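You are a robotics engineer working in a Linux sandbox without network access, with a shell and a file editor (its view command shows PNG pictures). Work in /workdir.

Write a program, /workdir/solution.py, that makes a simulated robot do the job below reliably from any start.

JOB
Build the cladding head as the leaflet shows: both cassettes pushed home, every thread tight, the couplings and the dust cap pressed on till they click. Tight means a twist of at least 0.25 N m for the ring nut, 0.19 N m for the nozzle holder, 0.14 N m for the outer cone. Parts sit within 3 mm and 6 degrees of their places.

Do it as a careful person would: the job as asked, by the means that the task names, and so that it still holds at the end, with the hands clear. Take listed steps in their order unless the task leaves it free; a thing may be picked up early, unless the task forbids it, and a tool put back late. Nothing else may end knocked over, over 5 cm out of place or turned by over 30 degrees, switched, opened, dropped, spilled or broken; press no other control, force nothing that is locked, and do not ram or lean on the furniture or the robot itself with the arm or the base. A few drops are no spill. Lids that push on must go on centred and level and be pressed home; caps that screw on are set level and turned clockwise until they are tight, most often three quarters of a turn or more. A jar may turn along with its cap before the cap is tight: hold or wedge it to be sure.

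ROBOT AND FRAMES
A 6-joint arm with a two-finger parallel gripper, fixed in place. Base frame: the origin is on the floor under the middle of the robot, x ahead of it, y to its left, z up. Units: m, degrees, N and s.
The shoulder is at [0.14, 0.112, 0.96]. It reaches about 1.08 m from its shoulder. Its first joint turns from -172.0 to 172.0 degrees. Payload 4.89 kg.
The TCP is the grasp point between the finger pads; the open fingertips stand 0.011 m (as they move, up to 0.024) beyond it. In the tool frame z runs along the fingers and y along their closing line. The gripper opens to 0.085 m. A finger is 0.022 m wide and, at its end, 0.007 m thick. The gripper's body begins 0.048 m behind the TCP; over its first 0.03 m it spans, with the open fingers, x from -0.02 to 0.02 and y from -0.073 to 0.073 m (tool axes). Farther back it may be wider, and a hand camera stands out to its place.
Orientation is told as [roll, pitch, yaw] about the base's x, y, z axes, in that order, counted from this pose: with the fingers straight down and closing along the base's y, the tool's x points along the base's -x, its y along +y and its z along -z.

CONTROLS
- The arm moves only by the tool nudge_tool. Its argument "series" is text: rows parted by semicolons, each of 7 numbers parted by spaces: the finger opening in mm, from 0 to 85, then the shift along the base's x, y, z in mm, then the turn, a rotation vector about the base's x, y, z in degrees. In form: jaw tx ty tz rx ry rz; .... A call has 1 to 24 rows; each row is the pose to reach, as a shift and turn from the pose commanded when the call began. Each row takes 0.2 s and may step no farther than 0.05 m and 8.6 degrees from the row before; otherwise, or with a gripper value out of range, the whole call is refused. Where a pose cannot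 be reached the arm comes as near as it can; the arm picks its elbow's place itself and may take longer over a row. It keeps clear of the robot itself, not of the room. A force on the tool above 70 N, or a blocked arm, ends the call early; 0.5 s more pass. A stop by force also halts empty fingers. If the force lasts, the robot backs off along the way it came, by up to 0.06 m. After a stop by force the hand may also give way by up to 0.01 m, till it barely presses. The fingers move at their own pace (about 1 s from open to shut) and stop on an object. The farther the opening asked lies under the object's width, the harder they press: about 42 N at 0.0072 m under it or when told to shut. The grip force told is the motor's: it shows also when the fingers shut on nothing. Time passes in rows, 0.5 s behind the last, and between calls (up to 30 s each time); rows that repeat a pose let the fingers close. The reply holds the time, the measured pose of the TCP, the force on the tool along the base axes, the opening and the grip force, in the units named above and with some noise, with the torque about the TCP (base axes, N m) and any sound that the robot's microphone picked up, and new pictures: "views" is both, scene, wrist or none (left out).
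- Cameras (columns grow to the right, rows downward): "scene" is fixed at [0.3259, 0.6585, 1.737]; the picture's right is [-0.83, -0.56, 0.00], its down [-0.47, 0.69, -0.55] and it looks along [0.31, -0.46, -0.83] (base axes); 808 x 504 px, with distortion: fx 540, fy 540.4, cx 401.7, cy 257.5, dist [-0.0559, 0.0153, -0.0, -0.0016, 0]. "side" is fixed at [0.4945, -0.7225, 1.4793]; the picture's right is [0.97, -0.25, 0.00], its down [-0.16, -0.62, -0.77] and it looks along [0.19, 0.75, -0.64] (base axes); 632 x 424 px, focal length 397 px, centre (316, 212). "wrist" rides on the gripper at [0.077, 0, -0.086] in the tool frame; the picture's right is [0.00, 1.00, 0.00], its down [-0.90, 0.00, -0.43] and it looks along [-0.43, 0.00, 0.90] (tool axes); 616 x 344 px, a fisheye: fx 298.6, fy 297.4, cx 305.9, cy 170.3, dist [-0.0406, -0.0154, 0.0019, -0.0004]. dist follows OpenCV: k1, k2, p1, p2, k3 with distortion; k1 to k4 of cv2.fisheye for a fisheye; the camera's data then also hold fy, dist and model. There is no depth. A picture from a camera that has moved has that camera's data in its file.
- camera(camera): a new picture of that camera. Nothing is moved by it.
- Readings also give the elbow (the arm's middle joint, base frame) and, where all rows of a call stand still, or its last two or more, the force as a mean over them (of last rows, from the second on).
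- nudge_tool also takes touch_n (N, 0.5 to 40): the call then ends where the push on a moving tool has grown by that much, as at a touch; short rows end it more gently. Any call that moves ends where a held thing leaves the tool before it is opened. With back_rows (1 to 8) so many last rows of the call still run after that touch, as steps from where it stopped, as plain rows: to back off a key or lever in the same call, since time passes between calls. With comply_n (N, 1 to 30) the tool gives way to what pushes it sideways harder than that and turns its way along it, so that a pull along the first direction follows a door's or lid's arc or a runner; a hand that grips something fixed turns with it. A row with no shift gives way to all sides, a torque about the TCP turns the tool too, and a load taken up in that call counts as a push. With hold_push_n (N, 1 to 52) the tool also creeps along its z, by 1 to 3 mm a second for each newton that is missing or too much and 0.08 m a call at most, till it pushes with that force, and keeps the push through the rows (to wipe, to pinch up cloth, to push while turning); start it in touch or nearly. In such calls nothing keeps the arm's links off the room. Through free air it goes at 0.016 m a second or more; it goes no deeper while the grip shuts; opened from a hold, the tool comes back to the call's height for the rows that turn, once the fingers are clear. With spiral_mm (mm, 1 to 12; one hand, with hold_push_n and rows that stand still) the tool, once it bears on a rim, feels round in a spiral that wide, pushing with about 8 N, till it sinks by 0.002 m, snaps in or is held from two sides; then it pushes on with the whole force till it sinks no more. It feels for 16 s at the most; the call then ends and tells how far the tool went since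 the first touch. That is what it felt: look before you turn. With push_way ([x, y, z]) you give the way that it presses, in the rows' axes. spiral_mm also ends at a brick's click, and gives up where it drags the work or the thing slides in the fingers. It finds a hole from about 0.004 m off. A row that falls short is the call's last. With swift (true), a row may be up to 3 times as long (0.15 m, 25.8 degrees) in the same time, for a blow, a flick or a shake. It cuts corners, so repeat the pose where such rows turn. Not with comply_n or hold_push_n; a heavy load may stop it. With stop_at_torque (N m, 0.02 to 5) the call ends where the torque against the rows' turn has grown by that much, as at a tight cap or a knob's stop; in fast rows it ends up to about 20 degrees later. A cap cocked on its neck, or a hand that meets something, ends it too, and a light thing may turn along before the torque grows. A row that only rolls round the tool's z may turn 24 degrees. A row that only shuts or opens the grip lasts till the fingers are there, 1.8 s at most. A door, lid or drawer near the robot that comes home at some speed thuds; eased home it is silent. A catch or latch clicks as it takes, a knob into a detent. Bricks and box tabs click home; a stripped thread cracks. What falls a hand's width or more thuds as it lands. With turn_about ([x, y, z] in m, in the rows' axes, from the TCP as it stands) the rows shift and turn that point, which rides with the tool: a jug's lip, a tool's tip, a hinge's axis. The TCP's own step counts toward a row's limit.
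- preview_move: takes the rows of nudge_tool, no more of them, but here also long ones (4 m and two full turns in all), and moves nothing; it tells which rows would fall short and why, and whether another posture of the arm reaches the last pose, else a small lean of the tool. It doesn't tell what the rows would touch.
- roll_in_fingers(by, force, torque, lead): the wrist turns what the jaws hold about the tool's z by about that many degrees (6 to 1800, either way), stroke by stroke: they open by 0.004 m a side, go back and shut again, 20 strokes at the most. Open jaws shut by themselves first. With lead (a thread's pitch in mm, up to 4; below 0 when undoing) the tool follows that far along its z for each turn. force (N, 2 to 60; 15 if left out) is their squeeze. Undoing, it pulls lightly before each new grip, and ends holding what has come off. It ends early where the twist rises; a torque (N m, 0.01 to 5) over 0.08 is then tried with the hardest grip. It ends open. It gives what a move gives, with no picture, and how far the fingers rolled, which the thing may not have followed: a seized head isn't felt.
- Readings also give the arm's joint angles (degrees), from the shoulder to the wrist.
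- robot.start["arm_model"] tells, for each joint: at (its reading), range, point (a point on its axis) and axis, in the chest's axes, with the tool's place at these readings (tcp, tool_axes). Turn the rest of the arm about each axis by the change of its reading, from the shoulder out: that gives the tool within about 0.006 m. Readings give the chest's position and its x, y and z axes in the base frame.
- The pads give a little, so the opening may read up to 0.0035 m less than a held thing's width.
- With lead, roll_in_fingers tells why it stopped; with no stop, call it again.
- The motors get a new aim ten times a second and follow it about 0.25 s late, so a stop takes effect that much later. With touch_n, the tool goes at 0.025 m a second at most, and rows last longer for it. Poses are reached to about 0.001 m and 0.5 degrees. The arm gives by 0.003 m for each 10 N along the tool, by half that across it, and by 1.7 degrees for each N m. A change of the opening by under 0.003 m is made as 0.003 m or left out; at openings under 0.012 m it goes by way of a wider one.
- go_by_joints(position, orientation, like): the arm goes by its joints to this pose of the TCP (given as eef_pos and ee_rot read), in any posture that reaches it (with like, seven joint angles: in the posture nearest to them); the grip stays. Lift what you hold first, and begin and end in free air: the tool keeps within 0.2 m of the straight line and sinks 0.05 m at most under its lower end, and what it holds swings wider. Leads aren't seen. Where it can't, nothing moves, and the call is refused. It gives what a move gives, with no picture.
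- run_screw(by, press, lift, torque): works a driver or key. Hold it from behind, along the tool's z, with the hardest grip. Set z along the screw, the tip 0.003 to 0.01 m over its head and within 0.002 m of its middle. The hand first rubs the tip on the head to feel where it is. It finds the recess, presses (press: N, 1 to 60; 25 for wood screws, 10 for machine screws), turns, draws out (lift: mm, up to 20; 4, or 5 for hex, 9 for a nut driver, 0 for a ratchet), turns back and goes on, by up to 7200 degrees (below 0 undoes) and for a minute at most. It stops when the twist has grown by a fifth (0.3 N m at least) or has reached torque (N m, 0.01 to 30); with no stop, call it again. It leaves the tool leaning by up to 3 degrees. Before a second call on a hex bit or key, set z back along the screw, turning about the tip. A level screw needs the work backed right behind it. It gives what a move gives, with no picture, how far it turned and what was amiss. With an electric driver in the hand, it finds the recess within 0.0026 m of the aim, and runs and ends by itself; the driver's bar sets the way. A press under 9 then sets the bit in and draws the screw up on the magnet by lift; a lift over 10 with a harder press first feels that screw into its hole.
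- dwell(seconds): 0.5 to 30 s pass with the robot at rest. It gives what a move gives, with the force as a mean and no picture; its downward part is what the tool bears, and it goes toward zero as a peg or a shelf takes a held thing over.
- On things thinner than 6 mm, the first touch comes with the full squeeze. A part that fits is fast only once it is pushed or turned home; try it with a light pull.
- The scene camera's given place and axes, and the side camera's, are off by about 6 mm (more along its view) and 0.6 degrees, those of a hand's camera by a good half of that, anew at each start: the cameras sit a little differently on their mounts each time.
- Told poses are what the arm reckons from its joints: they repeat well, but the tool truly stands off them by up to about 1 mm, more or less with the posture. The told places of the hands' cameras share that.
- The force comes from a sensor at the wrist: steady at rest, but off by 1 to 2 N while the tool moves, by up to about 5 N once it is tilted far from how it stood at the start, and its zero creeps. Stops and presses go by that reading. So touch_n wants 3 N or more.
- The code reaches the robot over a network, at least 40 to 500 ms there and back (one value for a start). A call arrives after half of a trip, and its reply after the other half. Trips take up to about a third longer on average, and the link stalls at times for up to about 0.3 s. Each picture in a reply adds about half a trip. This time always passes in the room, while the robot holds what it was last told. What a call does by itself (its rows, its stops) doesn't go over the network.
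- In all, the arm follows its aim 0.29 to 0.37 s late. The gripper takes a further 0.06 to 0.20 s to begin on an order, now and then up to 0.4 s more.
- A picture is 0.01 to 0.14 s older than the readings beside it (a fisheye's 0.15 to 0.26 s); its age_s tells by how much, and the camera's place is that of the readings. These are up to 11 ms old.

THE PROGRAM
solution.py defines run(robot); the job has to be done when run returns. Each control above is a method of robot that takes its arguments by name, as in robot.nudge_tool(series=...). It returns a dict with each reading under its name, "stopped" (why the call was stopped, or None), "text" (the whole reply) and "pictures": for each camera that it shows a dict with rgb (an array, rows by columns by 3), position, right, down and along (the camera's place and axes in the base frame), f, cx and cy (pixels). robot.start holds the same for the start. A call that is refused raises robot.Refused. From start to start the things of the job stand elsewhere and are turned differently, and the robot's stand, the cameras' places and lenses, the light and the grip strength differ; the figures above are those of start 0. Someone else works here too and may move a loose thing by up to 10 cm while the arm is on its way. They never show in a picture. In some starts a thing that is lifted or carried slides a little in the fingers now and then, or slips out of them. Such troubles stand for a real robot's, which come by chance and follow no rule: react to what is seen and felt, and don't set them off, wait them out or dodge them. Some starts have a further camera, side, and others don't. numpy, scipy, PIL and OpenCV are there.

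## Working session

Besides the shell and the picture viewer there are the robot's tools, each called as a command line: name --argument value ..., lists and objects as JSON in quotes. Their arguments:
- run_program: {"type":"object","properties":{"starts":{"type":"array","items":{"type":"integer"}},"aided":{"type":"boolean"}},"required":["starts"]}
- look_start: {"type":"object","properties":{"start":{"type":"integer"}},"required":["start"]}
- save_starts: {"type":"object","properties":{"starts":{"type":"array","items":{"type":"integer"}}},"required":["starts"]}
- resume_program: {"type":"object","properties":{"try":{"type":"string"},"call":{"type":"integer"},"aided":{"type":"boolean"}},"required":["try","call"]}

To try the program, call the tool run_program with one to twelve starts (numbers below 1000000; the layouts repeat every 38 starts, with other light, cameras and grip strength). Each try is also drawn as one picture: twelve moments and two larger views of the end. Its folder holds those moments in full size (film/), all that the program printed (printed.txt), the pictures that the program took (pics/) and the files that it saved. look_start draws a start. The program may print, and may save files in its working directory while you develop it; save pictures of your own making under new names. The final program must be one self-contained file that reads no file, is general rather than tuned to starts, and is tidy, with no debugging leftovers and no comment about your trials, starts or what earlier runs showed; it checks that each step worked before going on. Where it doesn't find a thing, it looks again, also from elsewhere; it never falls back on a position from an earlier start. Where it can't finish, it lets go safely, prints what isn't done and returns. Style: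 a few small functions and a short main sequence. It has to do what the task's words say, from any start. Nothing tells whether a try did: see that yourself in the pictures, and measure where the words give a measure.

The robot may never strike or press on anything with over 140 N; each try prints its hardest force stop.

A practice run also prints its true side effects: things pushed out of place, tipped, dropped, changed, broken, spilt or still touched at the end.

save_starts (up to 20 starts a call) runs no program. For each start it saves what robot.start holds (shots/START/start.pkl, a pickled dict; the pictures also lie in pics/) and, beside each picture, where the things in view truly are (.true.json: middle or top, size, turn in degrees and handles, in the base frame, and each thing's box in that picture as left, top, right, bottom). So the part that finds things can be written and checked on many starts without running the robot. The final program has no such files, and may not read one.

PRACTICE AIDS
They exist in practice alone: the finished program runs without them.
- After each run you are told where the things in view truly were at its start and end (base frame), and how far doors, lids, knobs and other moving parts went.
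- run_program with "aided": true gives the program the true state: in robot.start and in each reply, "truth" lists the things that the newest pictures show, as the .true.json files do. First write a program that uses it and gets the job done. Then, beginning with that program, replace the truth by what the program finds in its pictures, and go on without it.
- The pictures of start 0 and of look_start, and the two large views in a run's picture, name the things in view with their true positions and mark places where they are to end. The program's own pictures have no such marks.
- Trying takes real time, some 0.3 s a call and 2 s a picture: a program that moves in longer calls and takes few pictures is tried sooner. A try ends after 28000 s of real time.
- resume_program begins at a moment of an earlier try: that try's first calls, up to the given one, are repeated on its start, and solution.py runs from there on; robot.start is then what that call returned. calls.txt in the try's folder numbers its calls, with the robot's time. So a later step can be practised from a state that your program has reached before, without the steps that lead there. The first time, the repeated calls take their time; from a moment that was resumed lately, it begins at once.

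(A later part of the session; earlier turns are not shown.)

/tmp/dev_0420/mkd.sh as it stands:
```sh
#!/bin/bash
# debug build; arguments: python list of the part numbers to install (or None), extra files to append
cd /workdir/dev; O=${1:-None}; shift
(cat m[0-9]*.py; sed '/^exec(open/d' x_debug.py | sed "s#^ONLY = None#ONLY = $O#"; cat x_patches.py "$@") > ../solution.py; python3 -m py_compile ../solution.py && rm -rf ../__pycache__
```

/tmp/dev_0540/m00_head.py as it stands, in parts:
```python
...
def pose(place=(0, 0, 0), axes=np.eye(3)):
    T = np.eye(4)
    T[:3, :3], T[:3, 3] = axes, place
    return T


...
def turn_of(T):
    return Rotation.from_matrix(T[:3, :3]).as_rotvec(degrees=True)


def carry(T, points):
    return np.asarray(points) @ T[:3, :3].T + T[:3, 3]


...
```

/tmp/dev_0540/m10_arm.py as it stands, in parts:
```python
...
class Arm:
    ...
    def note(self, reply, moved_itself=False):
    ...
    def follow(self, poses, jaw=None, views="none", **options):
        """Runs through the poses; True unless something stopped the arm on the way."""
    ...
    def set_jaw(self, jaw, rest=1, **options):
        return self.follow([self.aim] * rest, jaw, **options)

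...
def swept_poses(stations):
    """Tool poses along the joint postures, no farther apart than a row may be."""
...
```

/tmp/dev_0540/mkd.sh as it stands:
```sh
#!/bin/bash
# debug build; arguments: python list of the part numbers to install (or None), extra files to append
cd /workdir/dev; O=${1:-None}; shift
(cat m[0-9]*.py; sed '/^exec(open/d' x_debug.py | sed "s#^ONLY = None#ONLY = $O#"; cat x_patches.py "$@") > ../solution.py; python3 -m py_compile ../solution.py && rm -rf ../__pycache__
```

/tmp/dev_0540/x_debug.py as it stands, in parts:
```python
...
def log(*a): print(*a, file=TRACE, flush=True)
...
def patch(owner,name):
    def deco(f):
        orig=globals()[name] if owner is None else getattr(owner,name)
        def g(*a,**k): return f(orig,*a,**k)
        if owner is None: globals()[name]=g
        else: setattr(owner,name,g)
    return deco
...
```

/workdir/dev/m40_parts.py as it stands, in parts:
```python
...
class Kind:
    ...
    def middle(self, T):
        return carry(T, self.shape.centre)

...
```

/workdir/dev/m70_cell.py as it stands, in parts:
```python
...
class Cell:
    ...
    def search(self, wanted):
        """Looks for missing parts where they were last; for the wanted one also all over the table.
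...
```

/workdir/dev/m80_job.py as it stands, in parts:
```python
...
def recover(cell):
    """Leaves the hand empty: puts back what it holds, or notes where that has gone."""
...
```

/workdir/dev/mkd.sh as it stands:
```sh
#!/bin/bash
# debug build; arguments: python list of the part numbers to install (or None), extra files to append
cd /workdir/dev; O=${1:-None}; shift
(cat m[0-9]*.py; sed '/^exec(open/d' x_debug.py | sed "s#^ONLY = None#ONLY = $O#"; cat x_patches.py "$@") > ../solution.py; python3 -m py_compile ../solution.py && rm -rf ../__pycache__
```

run_program --starts '[26,27,29,31,32,34]'

```text
start 26: the program ran to its end; ended at 1346 s after 380 calls; force stops 0; side effects: none; picture: runs/030_start26/film.png
truly, at the start (base frame, m): lens cassette middle [0.672, 0.167, 0.747], turned 90.0 degrees; window cassette middle [0.859, 0.053, 0.747], turned 151.0 degrees; insulator ring middle [0.653, 0.37, 0.745], turned -165.0 degrees; cooling jacket middle [0.895, 0.333, 0.751], turned 41.0 degrees; spacer ring middle [0.556, 0.403, 0.745], turned 70.0 degrees; jet carrier middle [0.78, 0.673, 0.755], turned -162.0 degrees; gas diffuser middle [0.633, 0.463, 0.745], turned 168.0 degrees; inner cone middle [0.612, 0.009, 0.758], turned -54.0 degrees; powder jet middle [0.543, -0.2, 0.764], turned -57.0 degrees; powder jet middle [0.699, -0.181, 0.764], turned -94.0 degrees; powder jet middle [0.884, -0.041, 0.764], turned -55.0 degrees; powder jet middle [0.69, -0.007, 0.764], turned 150.0 degrees; blue coupling middle [0.567, 0.011, 0.748], turned 109.0 degrees; red coupling middle [0.656, -0.115, 0.748], turned 86.0 degrees; green coupling middle [0.922, 0.163, 0.748], turned -132.0 degrees; ring nut middle [0.579, 0.128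, 0.747], turned 111.0 degrees
truly, at the end (base frame, m): lens cassette middle [0.751, 0.2, 0.765], turned -90.0 degrees; window cassette middle [0.751, 0.2, 0.789], turned -90.0 degrees; insulator ring middle [0.775, 0.201, 0.811], turned 134.0 degrees; cooling jacket middle [0.775, 0.201, 0.827], turned 71.0 degrees; spacer ring middle [0.775, 0.201, 0.843], turned 40.0 degrees; jet carrier middle [0.775, 0.201, 0.863], turned -180.0 degrees; gas diffuser middle [0.775, 0.2, 0.877], turned 138.0 degrees; inner cone middle [0.775, 0.201, 0.936], turned -25.0 degrees; powder jet middle [0.74, 0.165, 0.883], turned 17.0 degrees; powder jet middle [0.81, 0.236, 0.883], turned -18.0 degrees; powder jet middle [0.74, 0.235, 0.883], turned -86.0 degrees; powder jet middle [0.81, 0.166, 0.883], turned 119.0 degrees; blue coupling middle [0.755, 0.262, 0.813], turned 94.0 degrees; red coupling middle [0.795, 0.263, 0.813], turned 99.0 degrees; green coupling middle [0.775, 0.138, 0.813], turned -27.0 degrees; ring nut middle [0.775, 0.2, 0.889], turned 89.0 degrees
The cladding head is built.
calls 380 clock 1346 real 793 cpu 71

start 27: the program ran to its end; ended at 1603 s after 391 calls; force stops 0; side effects: none; picture: runs/030_start27/film.png
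truly, at the start (base frame, m): lens cassette middle [0.614, 0.3, 0.747], turned -168.0 degrees; window cassette middle [0.716, -0.144, 0.747], turned -162.0 degrees; insulator ring middle [0.655, 0.201, 0.745], turned -84.0 degrees; cooling jacket middle [0.831, 0.383, 0.751], turned -140.0 degrees; spacer ring middle [0.725, 0.574, 0.745], turned 179.0 degrees; jet carrier middle [0.618, 0.486, 0.755], turned -4.0 degrees; gas diffuser middle [0.808, 0.538, 0.745], turned -166.0 degrees; inner cone middle [0.837, 0.059, 0.758], turned -154.0 degrees; powder jet middle [0.941, 0.152, 0.764], turned -6.0 degrees; powder jet middle [0.921, -0.116, 0.764], turned 109.0 degrees; powder jet middle [0.709, 0.139, 0.764], turned 167.0 degrees; powder jet middle [0.97, -0.105, 0.764], turned 8.0 degrees; blue coupling middle [0.63, -0.167, 0.748], turned -102.0 degrees; red coupling middle [0.909, 0.098, 0.748], turned -87.0 degrees; green coupling middle [0.728, 0.038, 0.748], turned -80.0 degrees; ring nut middle [0.716, 0.345, 0.747], turned 19.0 degrees
truly, at the end (base frame, m): lens cassette middle [0.801, 0.2, 0.765], turned -90.0 degrees; window cassette middle [0.802, 0.2, 0.789], turned -90.0 degrees; insulator ring middle [0.825, 0.2, 0.811], turned -130.0 degrees; cooling jacket middle [0.825, 0.2, 0.827], turned -141.0 degrees; spacer ring middle [0.825, 0.2, 0.843], turned 149.0 degrees; jet carrier middle [0.825, 0.2, 0.863], turned 0.0 degrees; gas diffuser middle [0.825, 0.2, 0.877], turned 164.0 degrees; inner cone middle [0.825, 0.2, 0.936], turned -138.0 degrees; powder jet middle [0.86, 0.235, 0.883], turned -96.0 degrees; powder jet middle [0.79, 0.165, 0.883], turned 169.0 degrees; powder jet middle [0.86, 0.165, 0.883], turned 137.0 degrees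; powder jet middle [0.79, 0.235, 0.883], turned -22.0 degrees; blue coupling middle [0.805, 0.262, 0.812], turned -107.0 degrees; red coupling middle [0.845, 0.262, 0.813], turned 138.0 degrees; green coupling middle [0.825, 0.138, 0.813], turned -75.0 degrees; ring nut middle [0.825, 0.2, 0.889], turned -18.0 degrees
  trouble at 58: the red coupling slipped out
  trouble at 96: the blue coupling did not come along
  trouble at 108: the blue coupling slipped out
  trouble at 293: the outer cone did not come along
The cladding head is built.
calls 391 clock 1602 real 896 cpu 77

start 29: the program ran to its end; ended at 1578 s after 397 calls; force stops 0; side effects: none; picture: runs/030_start29/film.png
truly, at the start (base frame, m): lens cassette middle [0.526, 0.519, 0.747], turned -76.0 degrees; window cassette middle [0.47, 0.384, 0.747], turned -16.0 degrees; insulator ring middle [0.563, 0.622, 0.745], turned 85.0 degrees; cooling jacket middle [0.671, 0.492, 0.751], turned 40.0 degrees; spacer ring middle [0.503, 0.758, 0.745], turned -19.0 degrees; jet carrier middle [0.676, 0.823, 0.755], turned 48.0 degrees; gas diffuser middle [0.783, 0.564, 0.745], turned -66.0 degrees; inner cone middle [0.513, 0.229, 0.758], turned 51.0 degrees; powder jet middle [0.497, 0.169, 0.764], turned -133.0 degrees; powder jet middle [0.577, -0.029, 0.764], turned -97.0 degrees; powder jet middle [0.568, 0.302, 0.764], turned 120.0 degrees; powder jet middle [0.566, 0.197, 0.764], turned -166.0 degrees; blue coupling middle [0.811, 0.199, 0.748], turned 111.0 degrees; red coupling middle [0.549, 0.135, 0.748], turned 96.0 degrees; green coupling middle [0.837, 0.363, 0.748], turned 29.0 degrees; ring nut middle [0.693, 0.218, 0.747], turned -48.0 degrees
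truly, at the end (base frame, m): lens cassette middle [0.652, 0.35, 0.765], turned -90.0 degrees; window cassette middle [0.652, 0.35, 0.789], turned -90.0 degrees; insulator ring middle [0.675, 0.35, 0.811], turned 99.0 degrees; cooling jacket middle [0.675, 0.35, 0.827], turned -50.0 degrees; spacer ring middle [0.675, 0.351, 0.843], turned -103.0 degrees; jet carrier middle [0.675, 0.35, 0.863], turned 0.0 degrees; gas diffuser middle [0.676, 0.35, 0.877], turned -83.0 degrees; inner cone middle [0.675, 0.35, 0.936], turned 43.0 degrees; powder jet middle [0.71, 0.316, 0.883], turned -177.0 degrees; powder jet middle [0.639, 0.385, 0.883], turned -127.0 degrees; powder jet middle [0.64, 0.315, 0.883], turned 149.0 degrees; powder jet middle [0.709, 0.385, 0.883], turned -121.0 degrees; blue coupling middle [0.655, 0.413, 0.813], turned 99.0 degrees; red coupling middle [0.695, 0.412, 0.813], turned 103.0 degrees; green coupling middle [0.675, 0.288, 0.813], turned -45.0 degrees; ring nut middle [0.675, 0.35, 0.889], turned -130.0 degrees
  trouble at 43: the lens cassette slipped out
  trouble at 195: the spacer ring slipped out
The cladding head is built.
calls 397 clock 1578 real 933 cpu 76

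start 31: the program ran to its end; ended at 1385 s after 373 calls; force stops 0; side effects: none; picture: runs/030_start31/film.png
truly, at the start (base frame, m): lens cassette middle [0.546, 0.152, 0.747], turned -3.0 degrees; window cassette middle [0.857, 0.027, 0.747], turned 53.0 degrees; insulator ring middle [0.744, 0.447, 0.745], turned 9.0 degrees; cooling jacket middle [0.548, 0.333, 0.751], turned -122.0 degrees; spacer ring middle [0.545, 0.453, 0.745], turned -145.0 degrees; jet carrier middle [0.663, 0.584, 0.755], turned 78.0 degrees; gas diffuser middle [0.628, 0.483, 0.745], turned 81.0 degrees; inner cone middle [0.432, 0.061, 0.758], turned 124.0 degrees; powder jet middle [0.783, 0.007, 0.764], turned 84.0 degrees; powder jet middle [0.489, 0.063, 0.764], turned -19.0 degrees; powder jet middle [0.588, -0.037, 0.764], turned -92.0 degrees; powder jet middle [0.665, 0.166, 0.764], turned 22.0 degrees; blue coupling middle [0.61, 0.162, 0.748], turned 154.0 degrees; red coupling middle [0.697, 0.106, 0.748], turned -178.0 degrees; green coupling middle [0.752, 0.356, 0.748], turned -30.0 degrees; ring nut middle [0.462, 0.431, 0.747], turned 104.0 degrees
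truly, at the end (base frame, m): lens cassette middle [0.652, 0.3, 0.765], turned -90.0 degrees; window cassette middle [0.652, 0.3, 0.789], turned -90.0 degrees; insulator ring middle [0.675, 0.3, 0.811], turned -81.0 degrees; cooling jacket middle [0.675, 0.3, 0.827], turned -106.0 degrees; spacer ring middle [0.675, 0.3, 0.843], turned -161.0 degrees; jet carrier middle [0.675, 0.3, 0.863], turned 0.0 degrees; gas diffuser middle [0.674, 0.3, 0.877], turned 66.0 degrees; inner cone middle [0.675, 0.3, 0.936], turned 156.0 degrees; powder jet middle [0.64, 0.335, 0.883], turned 53.0 degrees; powder jet middle [0.71, 0.266, 0.883], turned -49.0 degrees; powder jet middle [0.711, 0.335, 0.883], turned -32.0 degrees; powder jet middle [0.641, 0.266, 0.883], turned 21.0 degrees; blue coupling middle [0.655, 0.362, 0.813], turned 88.0 degrees; red coupling middle [0.695, 0.362, 0.813], turned 167.0 degrees; green coupling middle [0.675, 0.238, 0.813], turned -20.0 degrees; ring nut middle [0.675, 0.3, 0.889], turned 66.0 degrees
The cladding head is built.
calls 373 clock 1385 real 770 cpu 69

start 32: the program ran to its end; ended at 1812 s after 501 calls; force stops 0; side effects: none; picture: runs/030_start32/film.png
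truly, at the start (base frame, m): lens cassette middle [0.611, 0.2, 0.747], turned 3.0 degrees; window cassette middle [0.731, -0.306, 0.747], turned -90.0 degrees; insulator ring middle [0.691, 0.337, 0.745], turned 26.0 degrees; cooling jacket middle [0.557, 0.02, 0.751], turned 161.0 degrees; spacer ring middle [0.863, 0.109, 0.745], turned 45.0 degrees; jet carrier middle [0.72, 0.223, 0.755], turned -98.0 degrees; gas diffuser middle [0.649, -0.027, 0.745], turned 99.0 degrees; inner cone middle [0.535, -0.627, 0.758], turned 70.0 degrees; powder jet middle [0.586, -0.156, 0.764], turned -118.0 degrees; powder jet middle [0.532, -0.529, 0.764], turned 95.0 degrees; powder jet middle [0.585, -0.561, 0.764], turned 152.0 degrees; powder jet middle [0.747, -0.446, 0.764], turned -103.0 degrees; blue coupling middle [0.782, -0.522, 0.748], turned 130.0 degrees; red coupling middle [0.64, -0.638, 0.748], turned 156.0 degrees; green coupling middle [0.436, -0.334, 0.748], turned -170.0 degrees; ring nut middle [0.545, -0.266, 0.747], turned 9.0 degrees
truly, at the end (base frame, m): lens cassette middle [0.652, -0.15, 0.765], turned -90.0 degrees; window cassette middle [0.652, -0.15, 0.789], turned -90.0 degrees; insulator ring middle [0.675, -0.15, 0.811], turned -19.0 degrees; cooling jacket middle [0.675, -0.15, 0.827], turned 146.0 degrees; spacer ring middle [0.675, -0.15, 0.843], turned 16.0 degrees; jet carrier middle [0.675, -0.15, 0.863], turned -90.0 degrees; gas diffuser middle [0.675, -0.15, 0.877], turned 159.0 degrees; inner cone middle [0.675, -0.15, 0.936], turned 114.0 degrees; powder jet middle [0.641, -0.184, 0.883], turned -53.0 degrees; powder jet middle [0.71, -0.115, 0.883], turned -172.0 degrees; powder jet middle [0.71, -0.185, 0.883], turned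 168.0 degrees; powder jet middle [0.641, -0.115, 0.883], turned 164.0 degrees; blue coupling middle [0.655, -0.088, 0.813], turned 123.0 degrees; red coupling middle [0.695, -0.088, 0.813], turned 67.0 degrees; green coupling middle [0.675, -0.212, 0.813], turned -60.0 degrees; ring nut middle [0.675, -0.15, 0.889], turned 1.0 degrees
  trouble at 21: the powder jet slipped out
  trouble at 70: the window cassette was missed
  trouble at 401: the powder jet did not come along
  trouble at 416: the powder jet slipped out
  trouble at 426: the powder jet did not come along
  trouble at 451: the powder jet slipped out
The cladding head is built.
calls 501 clock 1812 real 1091 cpu 97

start 34: the program ran to its end; ended at 1448 s after 408 calls; force stops 0; side effects: none; picture: runs/030_start34/film.png
truly, at the start (base frame, m): lens cassette middle [0.936, 0.387, 0.747], turned -55.0 degrees; window cassette middle [0.644, -0.024, 0.747], turned 107.0 degrees; insulator ring middle [0.793, 0.47, 0.745], turned -123.0 degrees; cooling jacket middle [0.925, 0.502, 0.751], turned -124.0 degrees; spacer ring middle [0.698, 0.472, 0.745], turned 31.0 degrees; jet carrier middle [0.833, 0.633, 0.755], turned 124.0 degrees; gas diffuser middle [0.935, 0.201, 0.745], turned 179.0 degrees; inner cone middle [0.653, -0.195, 0.758], turned -113.0 degrees; powder jet middle [0.961, 0.067, 0.764], turned -170.0 degrees; powder jet middle [0.864, 0.048, 0.764], turned -170.0 degrees; powder jet middle [0.62, -0.129, 0.764], turned 143.0 degrees; powder jet middle [0.751, -0.196, 0.764], turned -93.0 degrees; blue coupling middle [0.728, -0.028, 0.748], turned -104.0 degrees; red coupling middle [0.942, 0.111, 0.748], turned 126.0 degrees; green coupling middle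 [0.699, 0.236, 0.748], turned -172.0 degrees; ring nut middle [0.676, 0.587, 0.747], turned -98.0 degrees
truly, at the end (base frame, m): lens cassette middle [0.801, 0.251, 0.765], turned -90.0 degrees; window cassette middle [0.801, 0.25, 0.789], turned -90.0 degrees; insulator ring middle [0.824, 0.25, 0.811], turned -127.0 degrees; cooling jacket middle [0.825, 0.251, 0.827], turned -121.0 degrees; spacer ring middle [0.825, 0.25, 0.843], turned 19.0 degrees; jet carrier middle [0.825, 0.25, 0.863], turned 90.0 degrees; gas diffuser middle [0.825, 0.25, 0.877], turned 164.0 degrees; inner cone middle [0.825, 0.25, 0.936], turned -67.0 degrees; powder jet middle [0.86, 0.215, 0.883], turned -110.0 degrees; powder jet middle [0.79, 0.285, 0.883], turned 146.0 degrees; powder jet middle [0.79, 0.216, 0.883], turned -142.0 degrees; powder jet middle [0.86, 0.284, 0.883], turned -19.0 degrees; blue coupling middle [0.805, 0.313, 0.813], turned 106.0 degrees; red coupling middle [0.845, 0.312, 0.813], turned 136.0 degrees; green coupling middle [0.825, 0.188, 0.813], turned -70.0 degrees; ring nut middle [0.825, 0.25, 0.889], turned -138.0 degrees
  trouble at 216: the jet carrier slipped out
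  trouble at 315: the outer cone slipped out
The cladding head is built.
calls 408 clock 1448 real 900 cpu 92
```

```bash
cd /workdir; cat runs/0{28,29,30}_*/trace.txt | grep -o "heard: [a-z, ]*" | sort | uniq -c; grep -h "roll_" runs/030_start32/trace.txt | cut -c1-330; cat runs/0{28,29,30}_*/trace.txt | grep -o "hardest press[^|]*" | sort -k5 -n | tail -4; for f in runs/030_*/trace.txt; do grep -A200 "^== 11" $f | grep seated | awk '{printf "%s ", $(NF-2)}'; echo; done
```

```text
     59 heard: snap
     10 heard: thud 
      ![280] roll_ by=720 force=15 torque=0.3625 lead=1.5 p [ 674.7 -150.4  913.4] gap 63.2/- g 0 F [ 0.5 -1.3  0.7] fingers rolled: 720.0 | strokes: 6
      ![282] roll_ by=720 force=15 torque=0.3625 lead=1.5 p [ 674.9 -150.6  909.5] gap 63.2/- g 0 F [ 0.8 -0.9  0.7] fingers rolled: 720.0 | strokes: 6
      ![284] roll_ by=720 force=15 torque=0.3625 lead=1.5 p [ 674.6 -150.6  906.1] gap 63.2/- g 0 F [ 0.6 -1.2  0.5] fingers rolled: 720.0 | strokes: 6
      ![286] roll_ by=720 force=15 torque=0.3625 lead=1.5 p [ 674.  -150.2  906.2] gap 63.2/- g 0 F [ 0.6 -0.8  0.4] fingers rolled: 0.0 | strokes: 2 | stopped: the twist at the wrist rose to the torque asked for
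      ![288] roll_ by=720 force=15 torque=0.3625 lead=1.5 p [ 674.  -150.4  906.3] gap 63.2/- g 0 F [ 0.9 -1.   0.7] fingers rolled: 0.0 | strokes: 2 | stopped: the twist at the wrist rose to the torque asked for
      ![313] roll_ by=720 force=15 torque=0.27549999999999997 lead=1.5 p [ 675.1 -150.6  926.8] gap 51.2/- g 0 F [ 0.9 -1.6  0.3] fingers rolled: 720.0 | strokes: 6
      ![315] roll_ by=720 force=15 torque=0.27549999999999997 lead=1.5 p [ 675.1 -150.9  926. ] gap 51.2/- g 0 F [ 0.7 -1.3  0.7] fingers rolled: 357.0 | strokes: 5 | stopped: the twist at the wrist rose to the torque asked for
      ![317] roll_ by=720 force=15 torque=0.27549999999999997 lead=1.5 p [ 674.4 -150.3  924.9] gap 51.2/- g 0 F [ 0.9 -1.3  0.3] fingers rolled: 0.0 | strokes: 2 | stopped: the twist at the wrist rose to the torque asked for
      ![355] roll_ by=720 force=15 torque=0.203 lead=1.5 p [ 674.  -150.6  945.3] gap 45.2/- g 0 F [ 0.9 -0.7  0.4] fingers rolled: 720.0 | strokes: 6
      ![357] roll_ by=720 force=15 torque=0.203 lead=1.5 p [ 674.8 -150.8  944. ] gap 45.2/- g 0 F [ 0.6 -0.6  0.8] fingers rolled: 357.0 | strokes: 5 | stopped: the twist at the wrist rose to the torque asked for
      ![359] roll_ by=720 force=15 torque=0.203 lead=1.5 p [ 675.  -150.8  944.4] gap 45.2/- g 0 F [ 0.2 -1.   0.5] fingers rolled: 1.0 | strokes: 2 | stopped: the twist at the wrist rose to the torque asked for
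0.04 -0.67 1.17 10.48 0.19 9.47 -0.62 -1.15 -0.46 
0.18 -0.47 0.84 14.95 -0.07 15.08 -0.15 0.19 -0.08 
-0.27 -0.50 -0.58 0.63 11.85 -0.32 10.21 -0.64 -0.66 -0.75 
-0.26 -0.54 0.74 15.55 -0.06 9.70 -0.31 0.06 2.35 
0.09 -0.35 0.57 14.99 0.40 14.96 -0.67 
-0.19 -0.92 0.72 15.89 0.16 -0.70 0.85 0.23 
```

View /workdir/runs/030_start32/film.png

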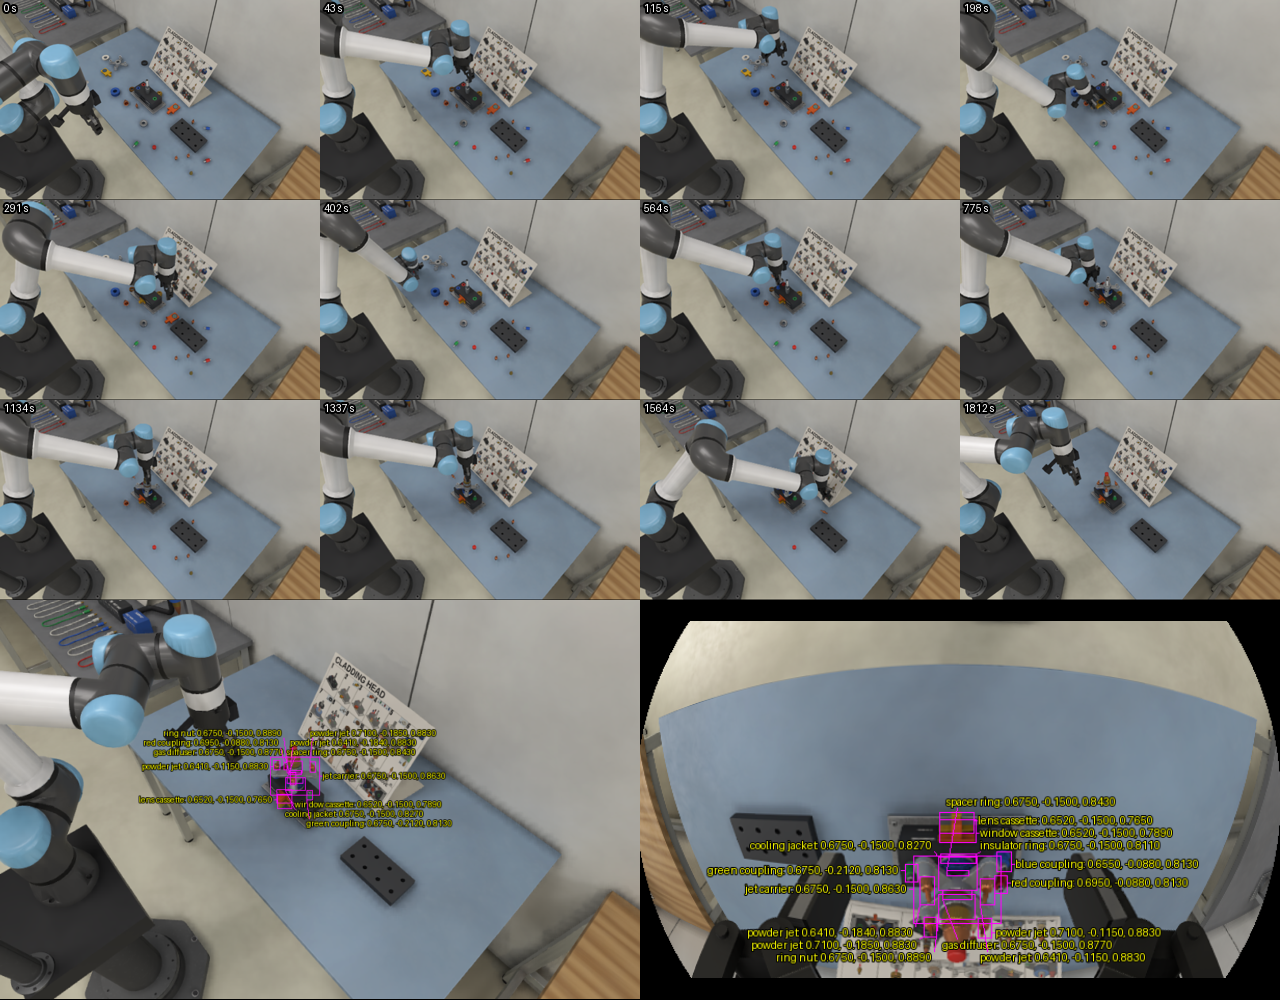

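```bash
cd /workdir/dev; cat > x12.py <<'E'
DROPS=set(range(19)); DONE=set()
@patch(None,'line_up')
def _(orig,c,*a):
    i=c.parts.index(c.part)
    if i in DROPS and i not in DONE and not a: DONE.add(i); G['drop']=True
    try: orig(c,*a)
    finally: G['drop']=False
@patch(Arm,'sweep')
def _(orig,arm,stations,rest=0,**o):
    c=G['c']
    if not (G.get('drop') and c.part): return orig(arm,stations,rest,**o)
    G['drop']=False; rng=np.random.default_rng(int(arm.reply['clock']*100))
    poses=swept_poses(stations); k=int(rng.integers(int(.6*len(poses)),len(poses)+1)); head=poses[:max(0,k-5)]
    if head and not arm.follow(head): return False
    tail=poses[len(head):k+1]; tail+=[tail[-1]]*2; wide=min(85,c.grasp.hold.width+16)
    rows='; '.join(' '.join('%.3f'%v for v in (wide if n>=len(tail)-4 else arm.jaw,*(T[:3,3]-arm.aim[:3,3]),*turn_of(T@inv(arm.aim)))) for n,T in enumerate(tail))
    try: arm.note(arm.robot.nudge_tool(series=rows),True); arm.jaw=wide
    except arm.robot.Refused: arm.set_jaw(wide,rest=3)
    log('DROPPED',c.part.kind.name,'at',carry(inv(c.body),c.part.kind.middle(arm.pose@c.held)).round(0)); return False
@patch(None,'install')
def _(orig,c,part):
    try: orig(c,part)
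    except Trouble as e:
        log('GAVE UP',part.kind.name,e); print('gave up',part.kind.name,e,'call',c.arm.robot.n)
        if 5<=c.parts.index(part)<=13: raise
        recover(c); part.pose=part.last_seen=None
@patch(None,'advance')
def _(orig,c,part):
    import io,contextlib
    with contextlib.redirect_stdout(io.StringIO()): orig(c,part)
E
./mkd.sh None x12.py; echo ok
```

```text
ok
```

run_program --starts '[35,10,31,26,21,11]'

```text
start 35: the program ran to its end; ended at 1314 s after 422 calls; force stops 0; side effects: ch lens was dropped, not set down; ch diffuser was dropped, not set down; ch carrier was dropped, not set down; ch insulator was dropped, not set down; picture: runs/031_start35/film.png
truly, at the start (base frame, m): lens cassette middle [0.83, 0.309, 0.747], turned 135.0 degrees; window cassette middle [0.575, 0.293, 0.747], turned 66.0 degrees; insulator ring middle [0.529, 0.44, 0.745], turned -117.0 degrees; cooling jacket middle [0.661, 0.516, 0.751], turned 115.0 degrees; spacer ring middle [0.725, 0.412, 0.745], turned -148.0 degrees; jet carrier middle [0.629, 0.682, 0.755], turned -133.0 degrees; gas diffuser middle [0.813, 0.398, 0.745], turned 125.0 degrees; inner cone middle [0.632, 0.133, 0.758], turned -114.0 degrees; powder jet middle [0.556, 0.143, 0.764], turned 88.0 degrees; powder jet middle [0.802, 0.104, 0.764], turned 104.0 degrees; powder jet middle [0.743, 0.051, 0.764], turned 9.0 degrees; powder jet middle [0.578, 0.047, 0.764], turned 132.0 degrees; blue coupling middle [0.896, -0.02, 0.748], turned -106.0 degrees; red coupling middle [0.839, -0.027, 0.748], turned 129.0 degrees; green coupling middle [0.826, 0.043, 0.748], turned -160.0 degrees; ring nut middle [0.613, 0.103, 0.747], turned -171.0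 degrees
truly, at the end (base frame, m): lens cassette middle [1.077, 0.638, 0.747], turned -69.0 degrees; window cassette middle [0.702, 0.25, 0.789], turned -90.0 degrees; insulator ring middle [0.725, 0.25, 0.811], turned 32.0 degrees; cooling jacket middle [0.725, 0.25, 0.827], turned 45.0 degrees; spacer ring middle [0.725, 0.25, 0.843], turned 168.0 degrees; jet carrier middle [0.725, 0.25, 0.863], turned 180.0 degrees; gas diffuser middle [1.12, 0.753, 0.745], turned -155.0 degrees; inner cone middle [0.632, 0.133, 0.758], turned -114.0 degrees; powder jet middle [0.556, 0.143, 0.764], turned 88.0 degrees; powder jet middle [0.802, 0.104, 0.764], turned 104.0 degrees; powder jet middle [0.743, 0.051, 0.764], turned 9.0 degrees; powder jet middle [0.578, 0.047, 0.764], turned 132.0 degrees; blue coupling middle [0.705, 0.312, 0.813], turned 80.0 degrees; red coupling middle [0.745, 0.312, 0.813], turned 169.0 degrees; green coupling middle [0.725, 0.188, 0.813], turned -25.0 degrees; ring nut middle [0.613, 0.103, 0.747], turned -171.0 degrees
gave up lens cassette no way to get hold of the lens cassette call 53
gave up gas diffuser no way to get hold of the gas diffuser call 421
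Stopped: no way to get hold of the gas diffuser. Not done: lens cassette, gas diffuser, ring nut, nozzle holder, inner cone, outer cone, powder jet, powder jet, powder jet, powder jet, dust cap.
calls 422 clock 1314 real 743 cpu 118

start 10: the program ran to its end; ended at 1487 s after 532 calls; force stops 0; side effects: none; picture: runs/031_start10/film.png
truly, at the start (base frame, m): lens cassette middle [0.447, 0.281, 0.747], turned -15.0 degrees; window cassette middle [0.525, 0.143, 0.747], turned -153.0 degrees; insulator ring middle [0.556, 0.65, 0.745], turned 168.0 degrees; cooling jacket middle [0.593, 0.427, 0.751], turned -113.0 degrees; spacer ring middle [0.567, 0.541, 0.745], turned 55.0 degrees; jet carrier middle [0.694, 0.686, 0.755], turned 13.0 degrees; gas diffuser middle [0.724, 0.56, 0.745], turned 58.0 degrees; inner cone middle [0.75, 0.207, 0.758], turned 162.0 degrees; powder jet middle [0.865, 0.051, 0.764], turned 137.0 degrees; powder jet middle [0.541, -0.116, 0.764], turned -142.0 degrees; powder jet middle [0.646, 0.2, 0.764], turned 80.0 degrees; powder jet middle [0.653, 0.151, 0.764], turned 41.0 degrees; blue coupling middle [0.854, 0.1, 0.748], turned 3.0 degrees; red coupling middle [0.783, 0.143, 0.748], turned 74.0 degrees; green coupling middle [0.549, -0.024, 0.748], turned -151.0 degrees; ring nut middle [0.766, 0.397, 0.747], turned -13.0 degrees
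truly, at the end (base frame, m): 
gave up jet carrier the jet carrier was missed call 531
Stopped: the jet carrier was missed. Not done: jet carrier, gas diffuser, ring nut, nozzle holder, inner cone, outer cone, powder jet, powder jet, powder jet, powder jet, dust cap.
calls 532 clock 1487 real 866 cpu 144

start 31: the program ran to its end; ended at 6611 s after 1598 calls; force stops 0; side effects: ch blue on the floor; ch nut on the floor; ch window was dropped, not set down; ch carrier was dropped, not set down; ch jacket was dropped, not set down; ch diffuser was dropped, not set down; picture: runs/031_start31/film.png
truly, at the start (base frame, m): lens cassette middle [0.546, 0.152, 0.747], turned -3.0 degrees; window cassette middle [0.857, 0.027, 0.747], turned 53.0 degrees; insulator ring middle [0.744, 0.447, 0.745], turned 9.0 degrees; cooling jacket middle [0.548, 0.333, 0.751], turned -122.0 degrees; spacer ring middle [0.545, 0.453, 0.745], turned -145.0 degrees; jet carrier middle [0.663, 0.584, 0.755], turned 78.0 degrees; gas diffuser middle [0.628, 0.483, 0.745], turned 81.0 degrees; inner cone middle [0.432, 0.061, 0.758], turned 124.0 degrees; powder jet middle [0.783, 0.007, 0.764], turned 84.0 degrees; powder jet middle [0.489, 0.063, 0.764], turned -19.0 degrees; powder jet middle [0.588, -0.037, 0.764], turned -92.0 degrees; powder jet middle [0.665, 0.166, 0.764], turned 22.0 degrees; blue coupling middle [0.61, 0.162, 0.748], turned 154.0 degrees; red coupling middle [0.697, 0.106, 0.748], turned -178.0 degrees; green coupling middle [0.752, 0.356, 0.748], turned -30.0 degrees; ring nut middle [0.462, 0.431, 0.747], turned 104.0 degrees
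truly, at the end (base frame, m): lens cassette middle [0.652, 0.3, 0.765], turned -90.0 degrees; window cassette middle [0.847, 0.17, 0.764], turned 29.0 degrees; insulator ring middle [0.675, 0.3, 0.811], turned -75.0 degrees; cooling jacket middle [0.675, 0.3, 0.827], turned 163.0 degrees; spacer ring middle [0.675, 0.3, 0.843], turned -127.0 degrees; jet carrier middle [0.675, 0.3, 0.863], turned 90.0 degrees; gas diffuser middle [0.675, 0.3, 0.877], turned 38.0 degrees; inner cone middle [0.432, 0.061, 0.758], turned 124.0 degrees; powder jet middle [0.783, 0.007, 0.764], turned 84.0 degrees; powder jet middle [0.489, 0.063, 0.764], turned -19.0 degrees; powder jet middle [0.588, -0.037, 0.764], turned -92.0 degrees; powder jet middle [0.675, 0.174, 0.748], turned 121.0 degrees; blue coupling middle [-0.17, 0.275, 0.008], turned -88.0 degrees; red coupling middle [0.695, 0.362, 0.813], turned -62.0 degrees; green coupling middle [0.675, 0.238, 0.813], turned 163.0 degrees; ring nut middle [0.162, 4.233, 0.007], turned -129.0 degrees
gave up window cassette the window cassette could not be taken call 642
gave up blue coupling the blue coupling was not found call 775
gave up ring nut the ring nut was not found call 1597
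Stopped: the ring nut was not found. Not done: window cassette, blue coupling, ring nut, nozzle holder, inner cone, outer cone, powder jet, powder jet, powder jet, powder jet, dust cap.
calls 1598 clock 6610 real 3302 cpu 735

start 26: the program ran to its end; ended at 5028 s after 1232 calls; force stops 0; side effects: none; picture: runs/031_start26/film.png
truly, at the start (base frame, m): lens cassette middle [0.672, 0.167, 0.747], turned 90.0 degrees; window cassette middle [0.859, 0.053, 0.747], turned 151.0 degrees; insulator ring middle [0.653, 0.37, 0.745], turned -165.0 degrees; cooling jacket middle [0.895, 0.333, 0.751], turned 41.0 degrees; spacer ring middle [0.556, 0.403, 0.745], turned 70.0 degrees; jet carrier middle [0.78, 0.673, 0.755], turned -162.0 degrees; gas diffuser middle [0.633, 0.463, 0.745], turned 168.0 degrees; inner cone middle [0.612, 0.009, 0.758], turned -54.0 degrees; powder jet middle [0.543, -0.2, 0.764], turned -57.0 degrees; powder jet middle [0.699, -0.181, 0.764], turned -94.0 degrees; powder jet middle [0.884, -0.041, 0.764], turned -55.0 degrees; powder jet middle [0.69, -0.007, 0.764], turned 150.0 degrees; blue coupling middle [0.567, 0.011, 0.748], turned 109.0 degrees; red coupling middle [0.656, -0.115, 0.748], turned 86.0 degrees; green coupling middle [0.922, 0.163, 0.748], turned -132.0 degrees; ring nut middle [0.579, 0.128, 0.747], turned 111.0 degrees
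truly, at the end (base frame, m): lens cassette middle [0.75, 0.2, 0.765], turned -90.0 degrees; window cassette middle [0.752, 0.2, 0.789], turned -90.0 degrees; insulator ring middle [0.775, 0.2, 0.811], turned 129.0 degrees; cooling jacket middle [0.859, 0.28, 0.768], turned -86.0 degrees; spacer ring middle [0.556, 0.403, 0.745], turned 70.0 degrees; jet carrier middle [0.78, 0.673, 0.755], turned -162.0 degrees; gas diffuser middle [0.633, 0.463, 0.745], turned 168.0 degrees; inner cone middle [0.612, 0.009, 0.758], turned -54.0 degrees; powder jet middle [0.543, -0.2, 0.764], turned -57.0 degrees; powder jet middle [0.699, -0.181, 0.764], turned -94.0 degrees; powder jet middle [0.884, -0.041, 0.764], turned -55.0 degrees; powder jet middle [0.69, -0.007, 0.764], turned 150.0 degrees; blue coupling middle [0.755, 0.262, 0.813], turned -122.0 degrees; red coupling middle [0.795, 0.262, 0.813], turned -152.0 degrees; green coupling middle [0.775, 0.138, 0.813], turned -23.0 degrees; ring nut middle [0.579, 0.128, 0.747], turned 111.0 degrees
gave up cooling jacket the cooling jacket could not be taken call 1230
Stopped: the cooling jacket could not be taken. Not done: cooling jacket, spacer ring, jet carrier, gas diffuser, ring nut, nozzle holder, inner cone, outer cone, powder jet, powder jet, powder jet, powder jet, dust cap.
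calls 1232 clock 5028 real 2693 cpu 672

start 21: the program ran to its end; ended at 2062 s after 527 calls; force stops 0; side effects: ch window on the floor; ch red on the floor; ch jacket was dropped, not set down; ch window was dropped, not set down; ch holder was dropped, not set down; ch insulator was dropped, not set down; picture: runs/031_start21/film.png
truly, at the start (base frame, m): lens cassette middle [0.591, 0.44, 0.747], turned 96.0 degrees; window cassette middle [0.89, -0.07, 0.747], turned -11.0 degrees; insulator ring middle [0.592, 0.268, 0.745], turned 114.0 degrees; cooling jacket middle [0.617, 0.53, 0.751], turned -129.0 degrees; spacer ring middle [0.717, 0.625, 0.745], turned -173.0 degrees; jet carrier middle [0.774, 0.476, 0.755], turned -92.0 degrees; gas diffuser middle [0.75, 0.342, 0.745], turned -146.0 degrees; inner cone middle [0.685, -0.002, 0.758], turned -42.0 degrees; powder jet middle [0.668, -0.043, 0.764], turned -86.0 degrees; powder jet middle [0.78, 0.057, 0.764], turned -93.0 degrees; powder jet middle [0.879, -0.186, 0.764], turned 59.0 degrees; powder jet middle [0.882, 0.078, 0.764], turned 41.0 degrees; blue coupling middle [0.704, -0.088, 0.748], turned -86.0 degrees; red coupling middle [0.641, 0.087, 0.748], turned 72.0 degrees; green coupling middle [0.686, 0.107, 0.748], turned 93.0 degrees; ring nut middle [0.661, 0.183, 0.747], turned -19.0 degrees
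truly, at the end (base frame, m): lens cassette middle [0.752, 0.2, 0.765], turned -90.0 degrees; window cassette middle [-0.124, 0.561, 0.007], turned -174.0 degrees; insulator ring middle [0.775, 0.201, 0.811], turned -76.0 degrees; cooling jacket middle [0.775, 0.2, 0.827], turned -128.0 degrees; spacer ring middle [0.775, 0.2, 0.843], turned 35.0 degrees; jet carrier middle [0.775, 0.201, 0.863], turned -90.0 degrees; gas diffuser middle [0.775, 0.201, 0.877], turned -158.0 degrees; inner cone middle [0.685, -0.002, 0.758], turned -42.0 degrees; powder jet middle [0.668, -0.043, 0.764], turned -86.0 degrees; powder jet middle [0.714, -0.01, 0.747], turned -178.0 degrees; powder jet middle [0.879, -0.186, 0.764], turned 59.0 degrees; powder jet middle [0.882, 0.078, 0.764], turned 41.0 degrees; blue coupling middle [1.197, 0.574, 0.748], turned 25.0 degrees; red coupling middle [0.47, 0.204, 0.008], turned 102.0 degrees; green coupling middle [0.775, 0.138, 0.813], turned 97.0 degrees; ring nut middle [0.775, 0.2, 0.889], turned 83.0 degrees
gave up window cassette the window cassette was not found call 134
gave up red coupling the red coupling was not found call 196
gave up blue coupling no way to get hold of the blue coupling call 252
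gave up nozzle holder the nozzle holder was not found call 526
Stopped: the nozzle holder was not found. Not done: window cassette, red coupling, blue coupling, nozzle holder, inner cone, outer cone, powder jet, powder jet, powder jet, powder jet, dust cap.
calls 527 clock 2062 real 1130 cpu 204

start 11: the program ran to its end; ended at 2173 s after 620 calls; force stops 0; side effects: ch diffuser on the floor; picture: runs/031_start11/film.png
truly, at the start (base frame, m): lens cassette middle [0.851, 0.563, 0.747], turned 153.0 degrees; window cassette middle [0.53, 0.335, 0.747], turned 125.0 degrees; insulator ring middle [0.62, 0.558, 0.745], turned 66.0 degrees; cooling jacket middle [0.644, 0.337, 0.751], turned -117.0 degrees; spacer ring middle [0.763, 0.628, 0.745], turned 19.0 degrees; jet carrier middle [0.827, 0.385, 0.755], turned -174.0 degrees; gas diffuser middle [0.593, 0.725, 0.745], turned -45.0 degrees; inner cone middle [0.883, 0.097, 0.758], turned 83.0 degrees; powder jet middle [0.614, 0.092, 0.764], turned 167.0 degrees; powder jet middle [0.847, -0.145, 0.764], turned 61.0 degrees; powder jet middle [0.833, 0.043, 0.764], turned 148.0 degrees; powder jet middle [0.818, 0.238, 0.764], turned -118.0 degrees; blue coupling middle [0.669, 0.085, 0.748], turned 98.0 degrees; red coupling middle [0.529, 0.015, 0.748], turned -107.0 degrees; green coupling middle [0.597, 0.038, 0.748], turned 20.0 degrees; ring nut middle [0.692, 0.447, 0.747], turned -24.0 degrees
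truly, at the end (base frame, m): lens cassette middle [0.702, 0.25, 0.765], turned -90.0 degrees; window cassette middle [0.701, 0.25, 0.789], turned -89.0 degrees; insulator ring middle [0.725, 0.25, 0.811], turned -6.0 degrees; cooling jacket middle [0.725, 0.25, 0.827], turned -103.0 degrees; spacer ring middle [0.725, 0.25, 0.843], turned -16.0 degrees; jet carrier middle [0.725, 0.25, 0.863], turned -91.0 degrees; gas diffuser middle [1.06, 1.175, 0.005], turned -72.0 degrees; inner cone middle [0.883, 0.097, 0.758], turned 83.0 degrees; powder jet middle [0.614, 0.092, 0.764], turned 167.0 degrees; powder jet middle [0.847, -0.145, 0.764], turned 61.0 degrees; powder jet middle [0.833, 0.043, 0.764], turned 148.0 degrees; powder jet middle [0.818, 0.238, 0.764], turned -118.0 degrees; blue coupling middle [0.705, 0.312, 0.813], turned -7.0 degrees; red coupling middle [0.745, 0.312, 0.813], turned 33.0 degrees; green coupling middle [0.725, 0.188, 0.813], turned -171.0 degrees; ring nut middle [0.692, 0.448, 0.747], turned -24.0 degrees
gave up gas diffuser the gas diffuser was not found call 619
Stopped: the gas diffuser was not found. Not done: gas diffuser, ring nut, nozzle holder, inner cone, outer cone, powder jet, powder jet, powder jet, powder jet, dust cap.
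calls 620 clock 2173 real 1153 cpu 199
```

```bash
cd /workdir; cat > dev/dstat.py <<'E'
import glob,re,sys,numpy as np
for f in sorted(glob.glob('/workdir/runs/'+sys.argv[1]+'/trace.txt')):
    L=open(f).read().split('\n'); m=[l for l in L if l.startswith('SURVEY')]
    if not m: continue
    body=np.array(re.search(r'body \[(.*?)\]',m[0])[1].split(),float)
    for i,l in enumerate(L):
        t=re.search(r"TROUBLE Trouble\('the (.*) (slipped out|did not come along)",l)
        if not t: continue
        j=max(k for k in range(i) if ' p [' in L[k]); p=np.array(re.search(r' p \[(.*?)\]',L[j])[1].split(),float); n=re.search(r'\[(\d+)\]',L[j])[1]
        nxt=next((x for x in L[i:i+400] if x.startswith(' PLAN') or 'GAVE' in x or x.startswith('==')),''); 
        s=[x for x in L[i:i+L[i:].index(nxt)] if 'SEARCHED '+t[1] in x and 'None' not in x] if nxt else []
        q=re.search(r'\((\S+) (\S+) (\S+) (t\d+)',s[-1]) if s else None
        if p[2]-740>float(sys.argv[2]): print(f.split('/')[3][:11],n,t[1][-12:],'own' if 'DROPPED' in L[i-1] else 'thud' if 'thud' in L[j]+L[min(i+2,len(L)-1)] else '','h %.0f r %.0f'%(p[2]-740,np.hypot(*(p-body[:3])[:2])),'-> %.0f away z%.0f %s'%(np.hypot(float(q[1])-p[0],float(q[2])-p[1]),float(q[3])-740,q[4]) if q else nxt[:20])
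E
python3 dev/dstat.py '031*' 0 | cut -c5- | paste - - | column -t -s$'\t'; echo; python3 dev/dstat.py '0[23][03-9]*' 95 | cut -c1-80| paste - - | column -t -s$'\t'; python3 dev/dstat.py '0[23][03-9]*' 0 | wc -l
```

```text
48bash: column: command not found
bash: column: command not found
```

```bash
cd /workdir; python3 dev/dstat.py '031*' 0 | cut -c10- | sed 's/ own//; s/ away//' | paste - - ; echo; python3 dev/dstat.py '0[23][03-9]*' 95 | cut -c1-80| sed 's/_start/_/; s/ away//' | paste - - 
```

```text
10 22 ens cassette h 102 r 140 -> 12 z8 t0	10 60 dow cassette h 94 r 160 -> 63 z8 t0
10 100 red coupling h 125 r 83 -> 49 z74 t90	10 154 lue coupling h 247 r 56 -> 220 z8 t90
10 226 een coupling h 160 r 114 -> 46 z8 t90	10 276 sulator ring h 210 r 4 -> 105 z5 t0
10 307 oling jacket h 299 r 11 -> 461 z11 t0	10 349 spacer ring h 251 r 38 -> 165 z5 t0
10 374 jet carrier h 312 r 42 -> 265 z28 t0	11 55 ens cassette h 130 r 137 -> 30 z8 t0
11 101 dow cassette h 94 r 145 -> 4 z8 t0	11 130 red coupling h 262 r 10 -> 65 z74 t90
11 174 lue coupling h 250 r 85 -> 61 z74 t90	11 238 een coupling h 189 r 120 -> 19 z8 t90
11 276 sulator ring h 250 r 63 -> 106 z5 t0	11 301 oling jacket h 287 r 37 -> 240 z11 t0
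11 327 spacer ring h 135 r 146 -> 14 z18 t0	11 399 jet carrier h 172 r 174 -> 5 z21 t4
11 563 gas diffuser h 210 r 6 GAVE UP gas diffuser	21 35 ens cassette h 102 r 148 -> 9 z8 t0
21 82 dow cassette h 252 r 109 GAVE UP window casse	21 142 red coupling h 240 r 23 GAVE UP red coupling
21 221 lue coupling h 189 r 116 -> 481 z40 t180	21 260 een coupling h 190 r 90 -> 136 z8 t90
21 304 sulator ring h 249 r 102 -> 16 z5 t0	21 329 oling jacket h 208 r 5 -> 203 z11 t0
21 357 spacer ring h 250 r 136 -> 4 z5 t0	21 381 jet carrier h 211 r 163 -> 4 z20 t0
21 409 gas diffuser h 250 r 86 -> 125 z5 t0	21 433 ring nut h 250 r 40 -> 178 z7 t0
21 471 ozzle holder h 221 r 1 GAVE UP nozzle holde	26 35 ens cassette h 46 r 137 -> 13 z8 t0
26 70 dow cassette h 212 r 129 -> 35 z8 t0	26 100 red coupling h 165 r 86 -> 159 z8 t90
26 143 lue coupling h 208 r 85 -> 68 z8 t90	26 202 een coupling h 189 r 116 -> 115 z8 t90
26 254 sulator ring  h 110 r 185 -> 24 z5 t0	26 279 oling jacket h 303 r 7 -> 111 z27 t0
31 43 ens cassette h 46 r 136 -> 27 z8 t0	31 88 dow cassette h 256 r 53 -> 203 z8 t180
31 654 red coupling h 238 r 62 -> 26 z8 t90	31 721 lue coupling h 247 r 24 GAVE UP blue couplin
31 795 een coupling h 101 r 183 -> 140 z8 t90	31 834 sulator ring h 209 r 4 == 6 cooling jacket 
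31 853 oling jacket h 250 r 140 -> 28 z11 t0	31 877 spacer ring h 250 r 137 -> 2 z5 t0
31 900 jet carrier h 251 r 155 -> 28 z19 t0	31 935 gas diffuser h 250 r 137 -> 4 z5 t0
31 958 ring nut h 251 r 35 -> 684 z22 t0	35 36 ens cassette h 266 r 49 -> 536 z8 t0
35 61 dow cassette h 70 r 135 -> 25 z8 t0	35 94 red coupling h 208 r 69 -> 81 z8 t90
35 150 lue coupling h 207 r 86 -> 62 z8 t90	35 214 een coupling h 187 r 108 -> 258 z8 t90
35 253 sulator ring h 250 r 4 -> 174 z5 t0	35 280 oling jacket h 215 r 135 -> 2 z18 t0
35 327 spacer ring h 250 r 144 -> 4 z5 t0	35 357 jet carrier h 310 r 182 -> 13 z15 t0
35 401 gas diffuser h 250 r 0 -> 640 z5 t0	

020_28 210 ring nut thud h 251 r 252 -> 97 z7 t0	023_30 21 oling jacket thud h 130 r 372 -> 98 z11 t0
023_30 266 gas diffuser thud h 248 r 2 	023_6 63 dow cassette thud h 130 r 179 -> 50 z8 t0
023_6 205 spacer ring thud h 250 r 441 -> 64 z5 t0	023_6 287 inner cone thud h 256 r 164 -> 55 z7 t106
025_3 53 dow cassette  h 110 r 153 -> 34 z8 t0	025_3 65 dow cassette  h 250 r 146 -> 125 z8 t0
025_30 81 red coupling  h 106 r 406 -> 100 z8 t90	025_5 281 powder jet  h 100 r 132 -> 46 z24 t0
026_12 247 sulator ring thud h 249 r 130 -> 32 z5 t0	026_12 310 gas diffuser thud h 250 r 135 -> 11 z5 t0
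028_17 38 ens cassette thud h 252 r 525 -> 376 z8 t180	028_17 130 red coupling thud h 185 r 72 -> 56 z8 t90
028_17 262 sulator ring  h 110 r 257 -> 40 z5 t0	028_17 274 sulator ring thud h 210 r 3 
028_19 236 jet carrier  h 114 r 307 -> 47 z15 t0	028_19 322 outer cone thud h 306 r 106 -> 29 z12 t110
028_19 417 powder jet thud h 311 r 117 -> 59 z7 t90	029_17 350 inner cone thud h 250 r 100 -> 58 z7 t106
029_25 337 ring nut  h 245 r 121 -> 15 z7 t0	030_27 108 lue coupling  h 102 r 251 -> 55 z8 t90
030_29 43 ens cassette  h 102 r 210 -> 38 z8 t0	030_29 195 spacer ring thud h 248 r 132 -> 8 z5 t0
030_32 21 powder jet thud h 152 r 224 -> 15 z7 t90	030_32 451 powder jet thud h 193 r 389 -> 68 z7 t90
030_34 216 jet carrier thud h 131 r 211 -> 39 z15 t0	030_34 315 outer cone  h 108 r 221 -> 70 z18 t0
```

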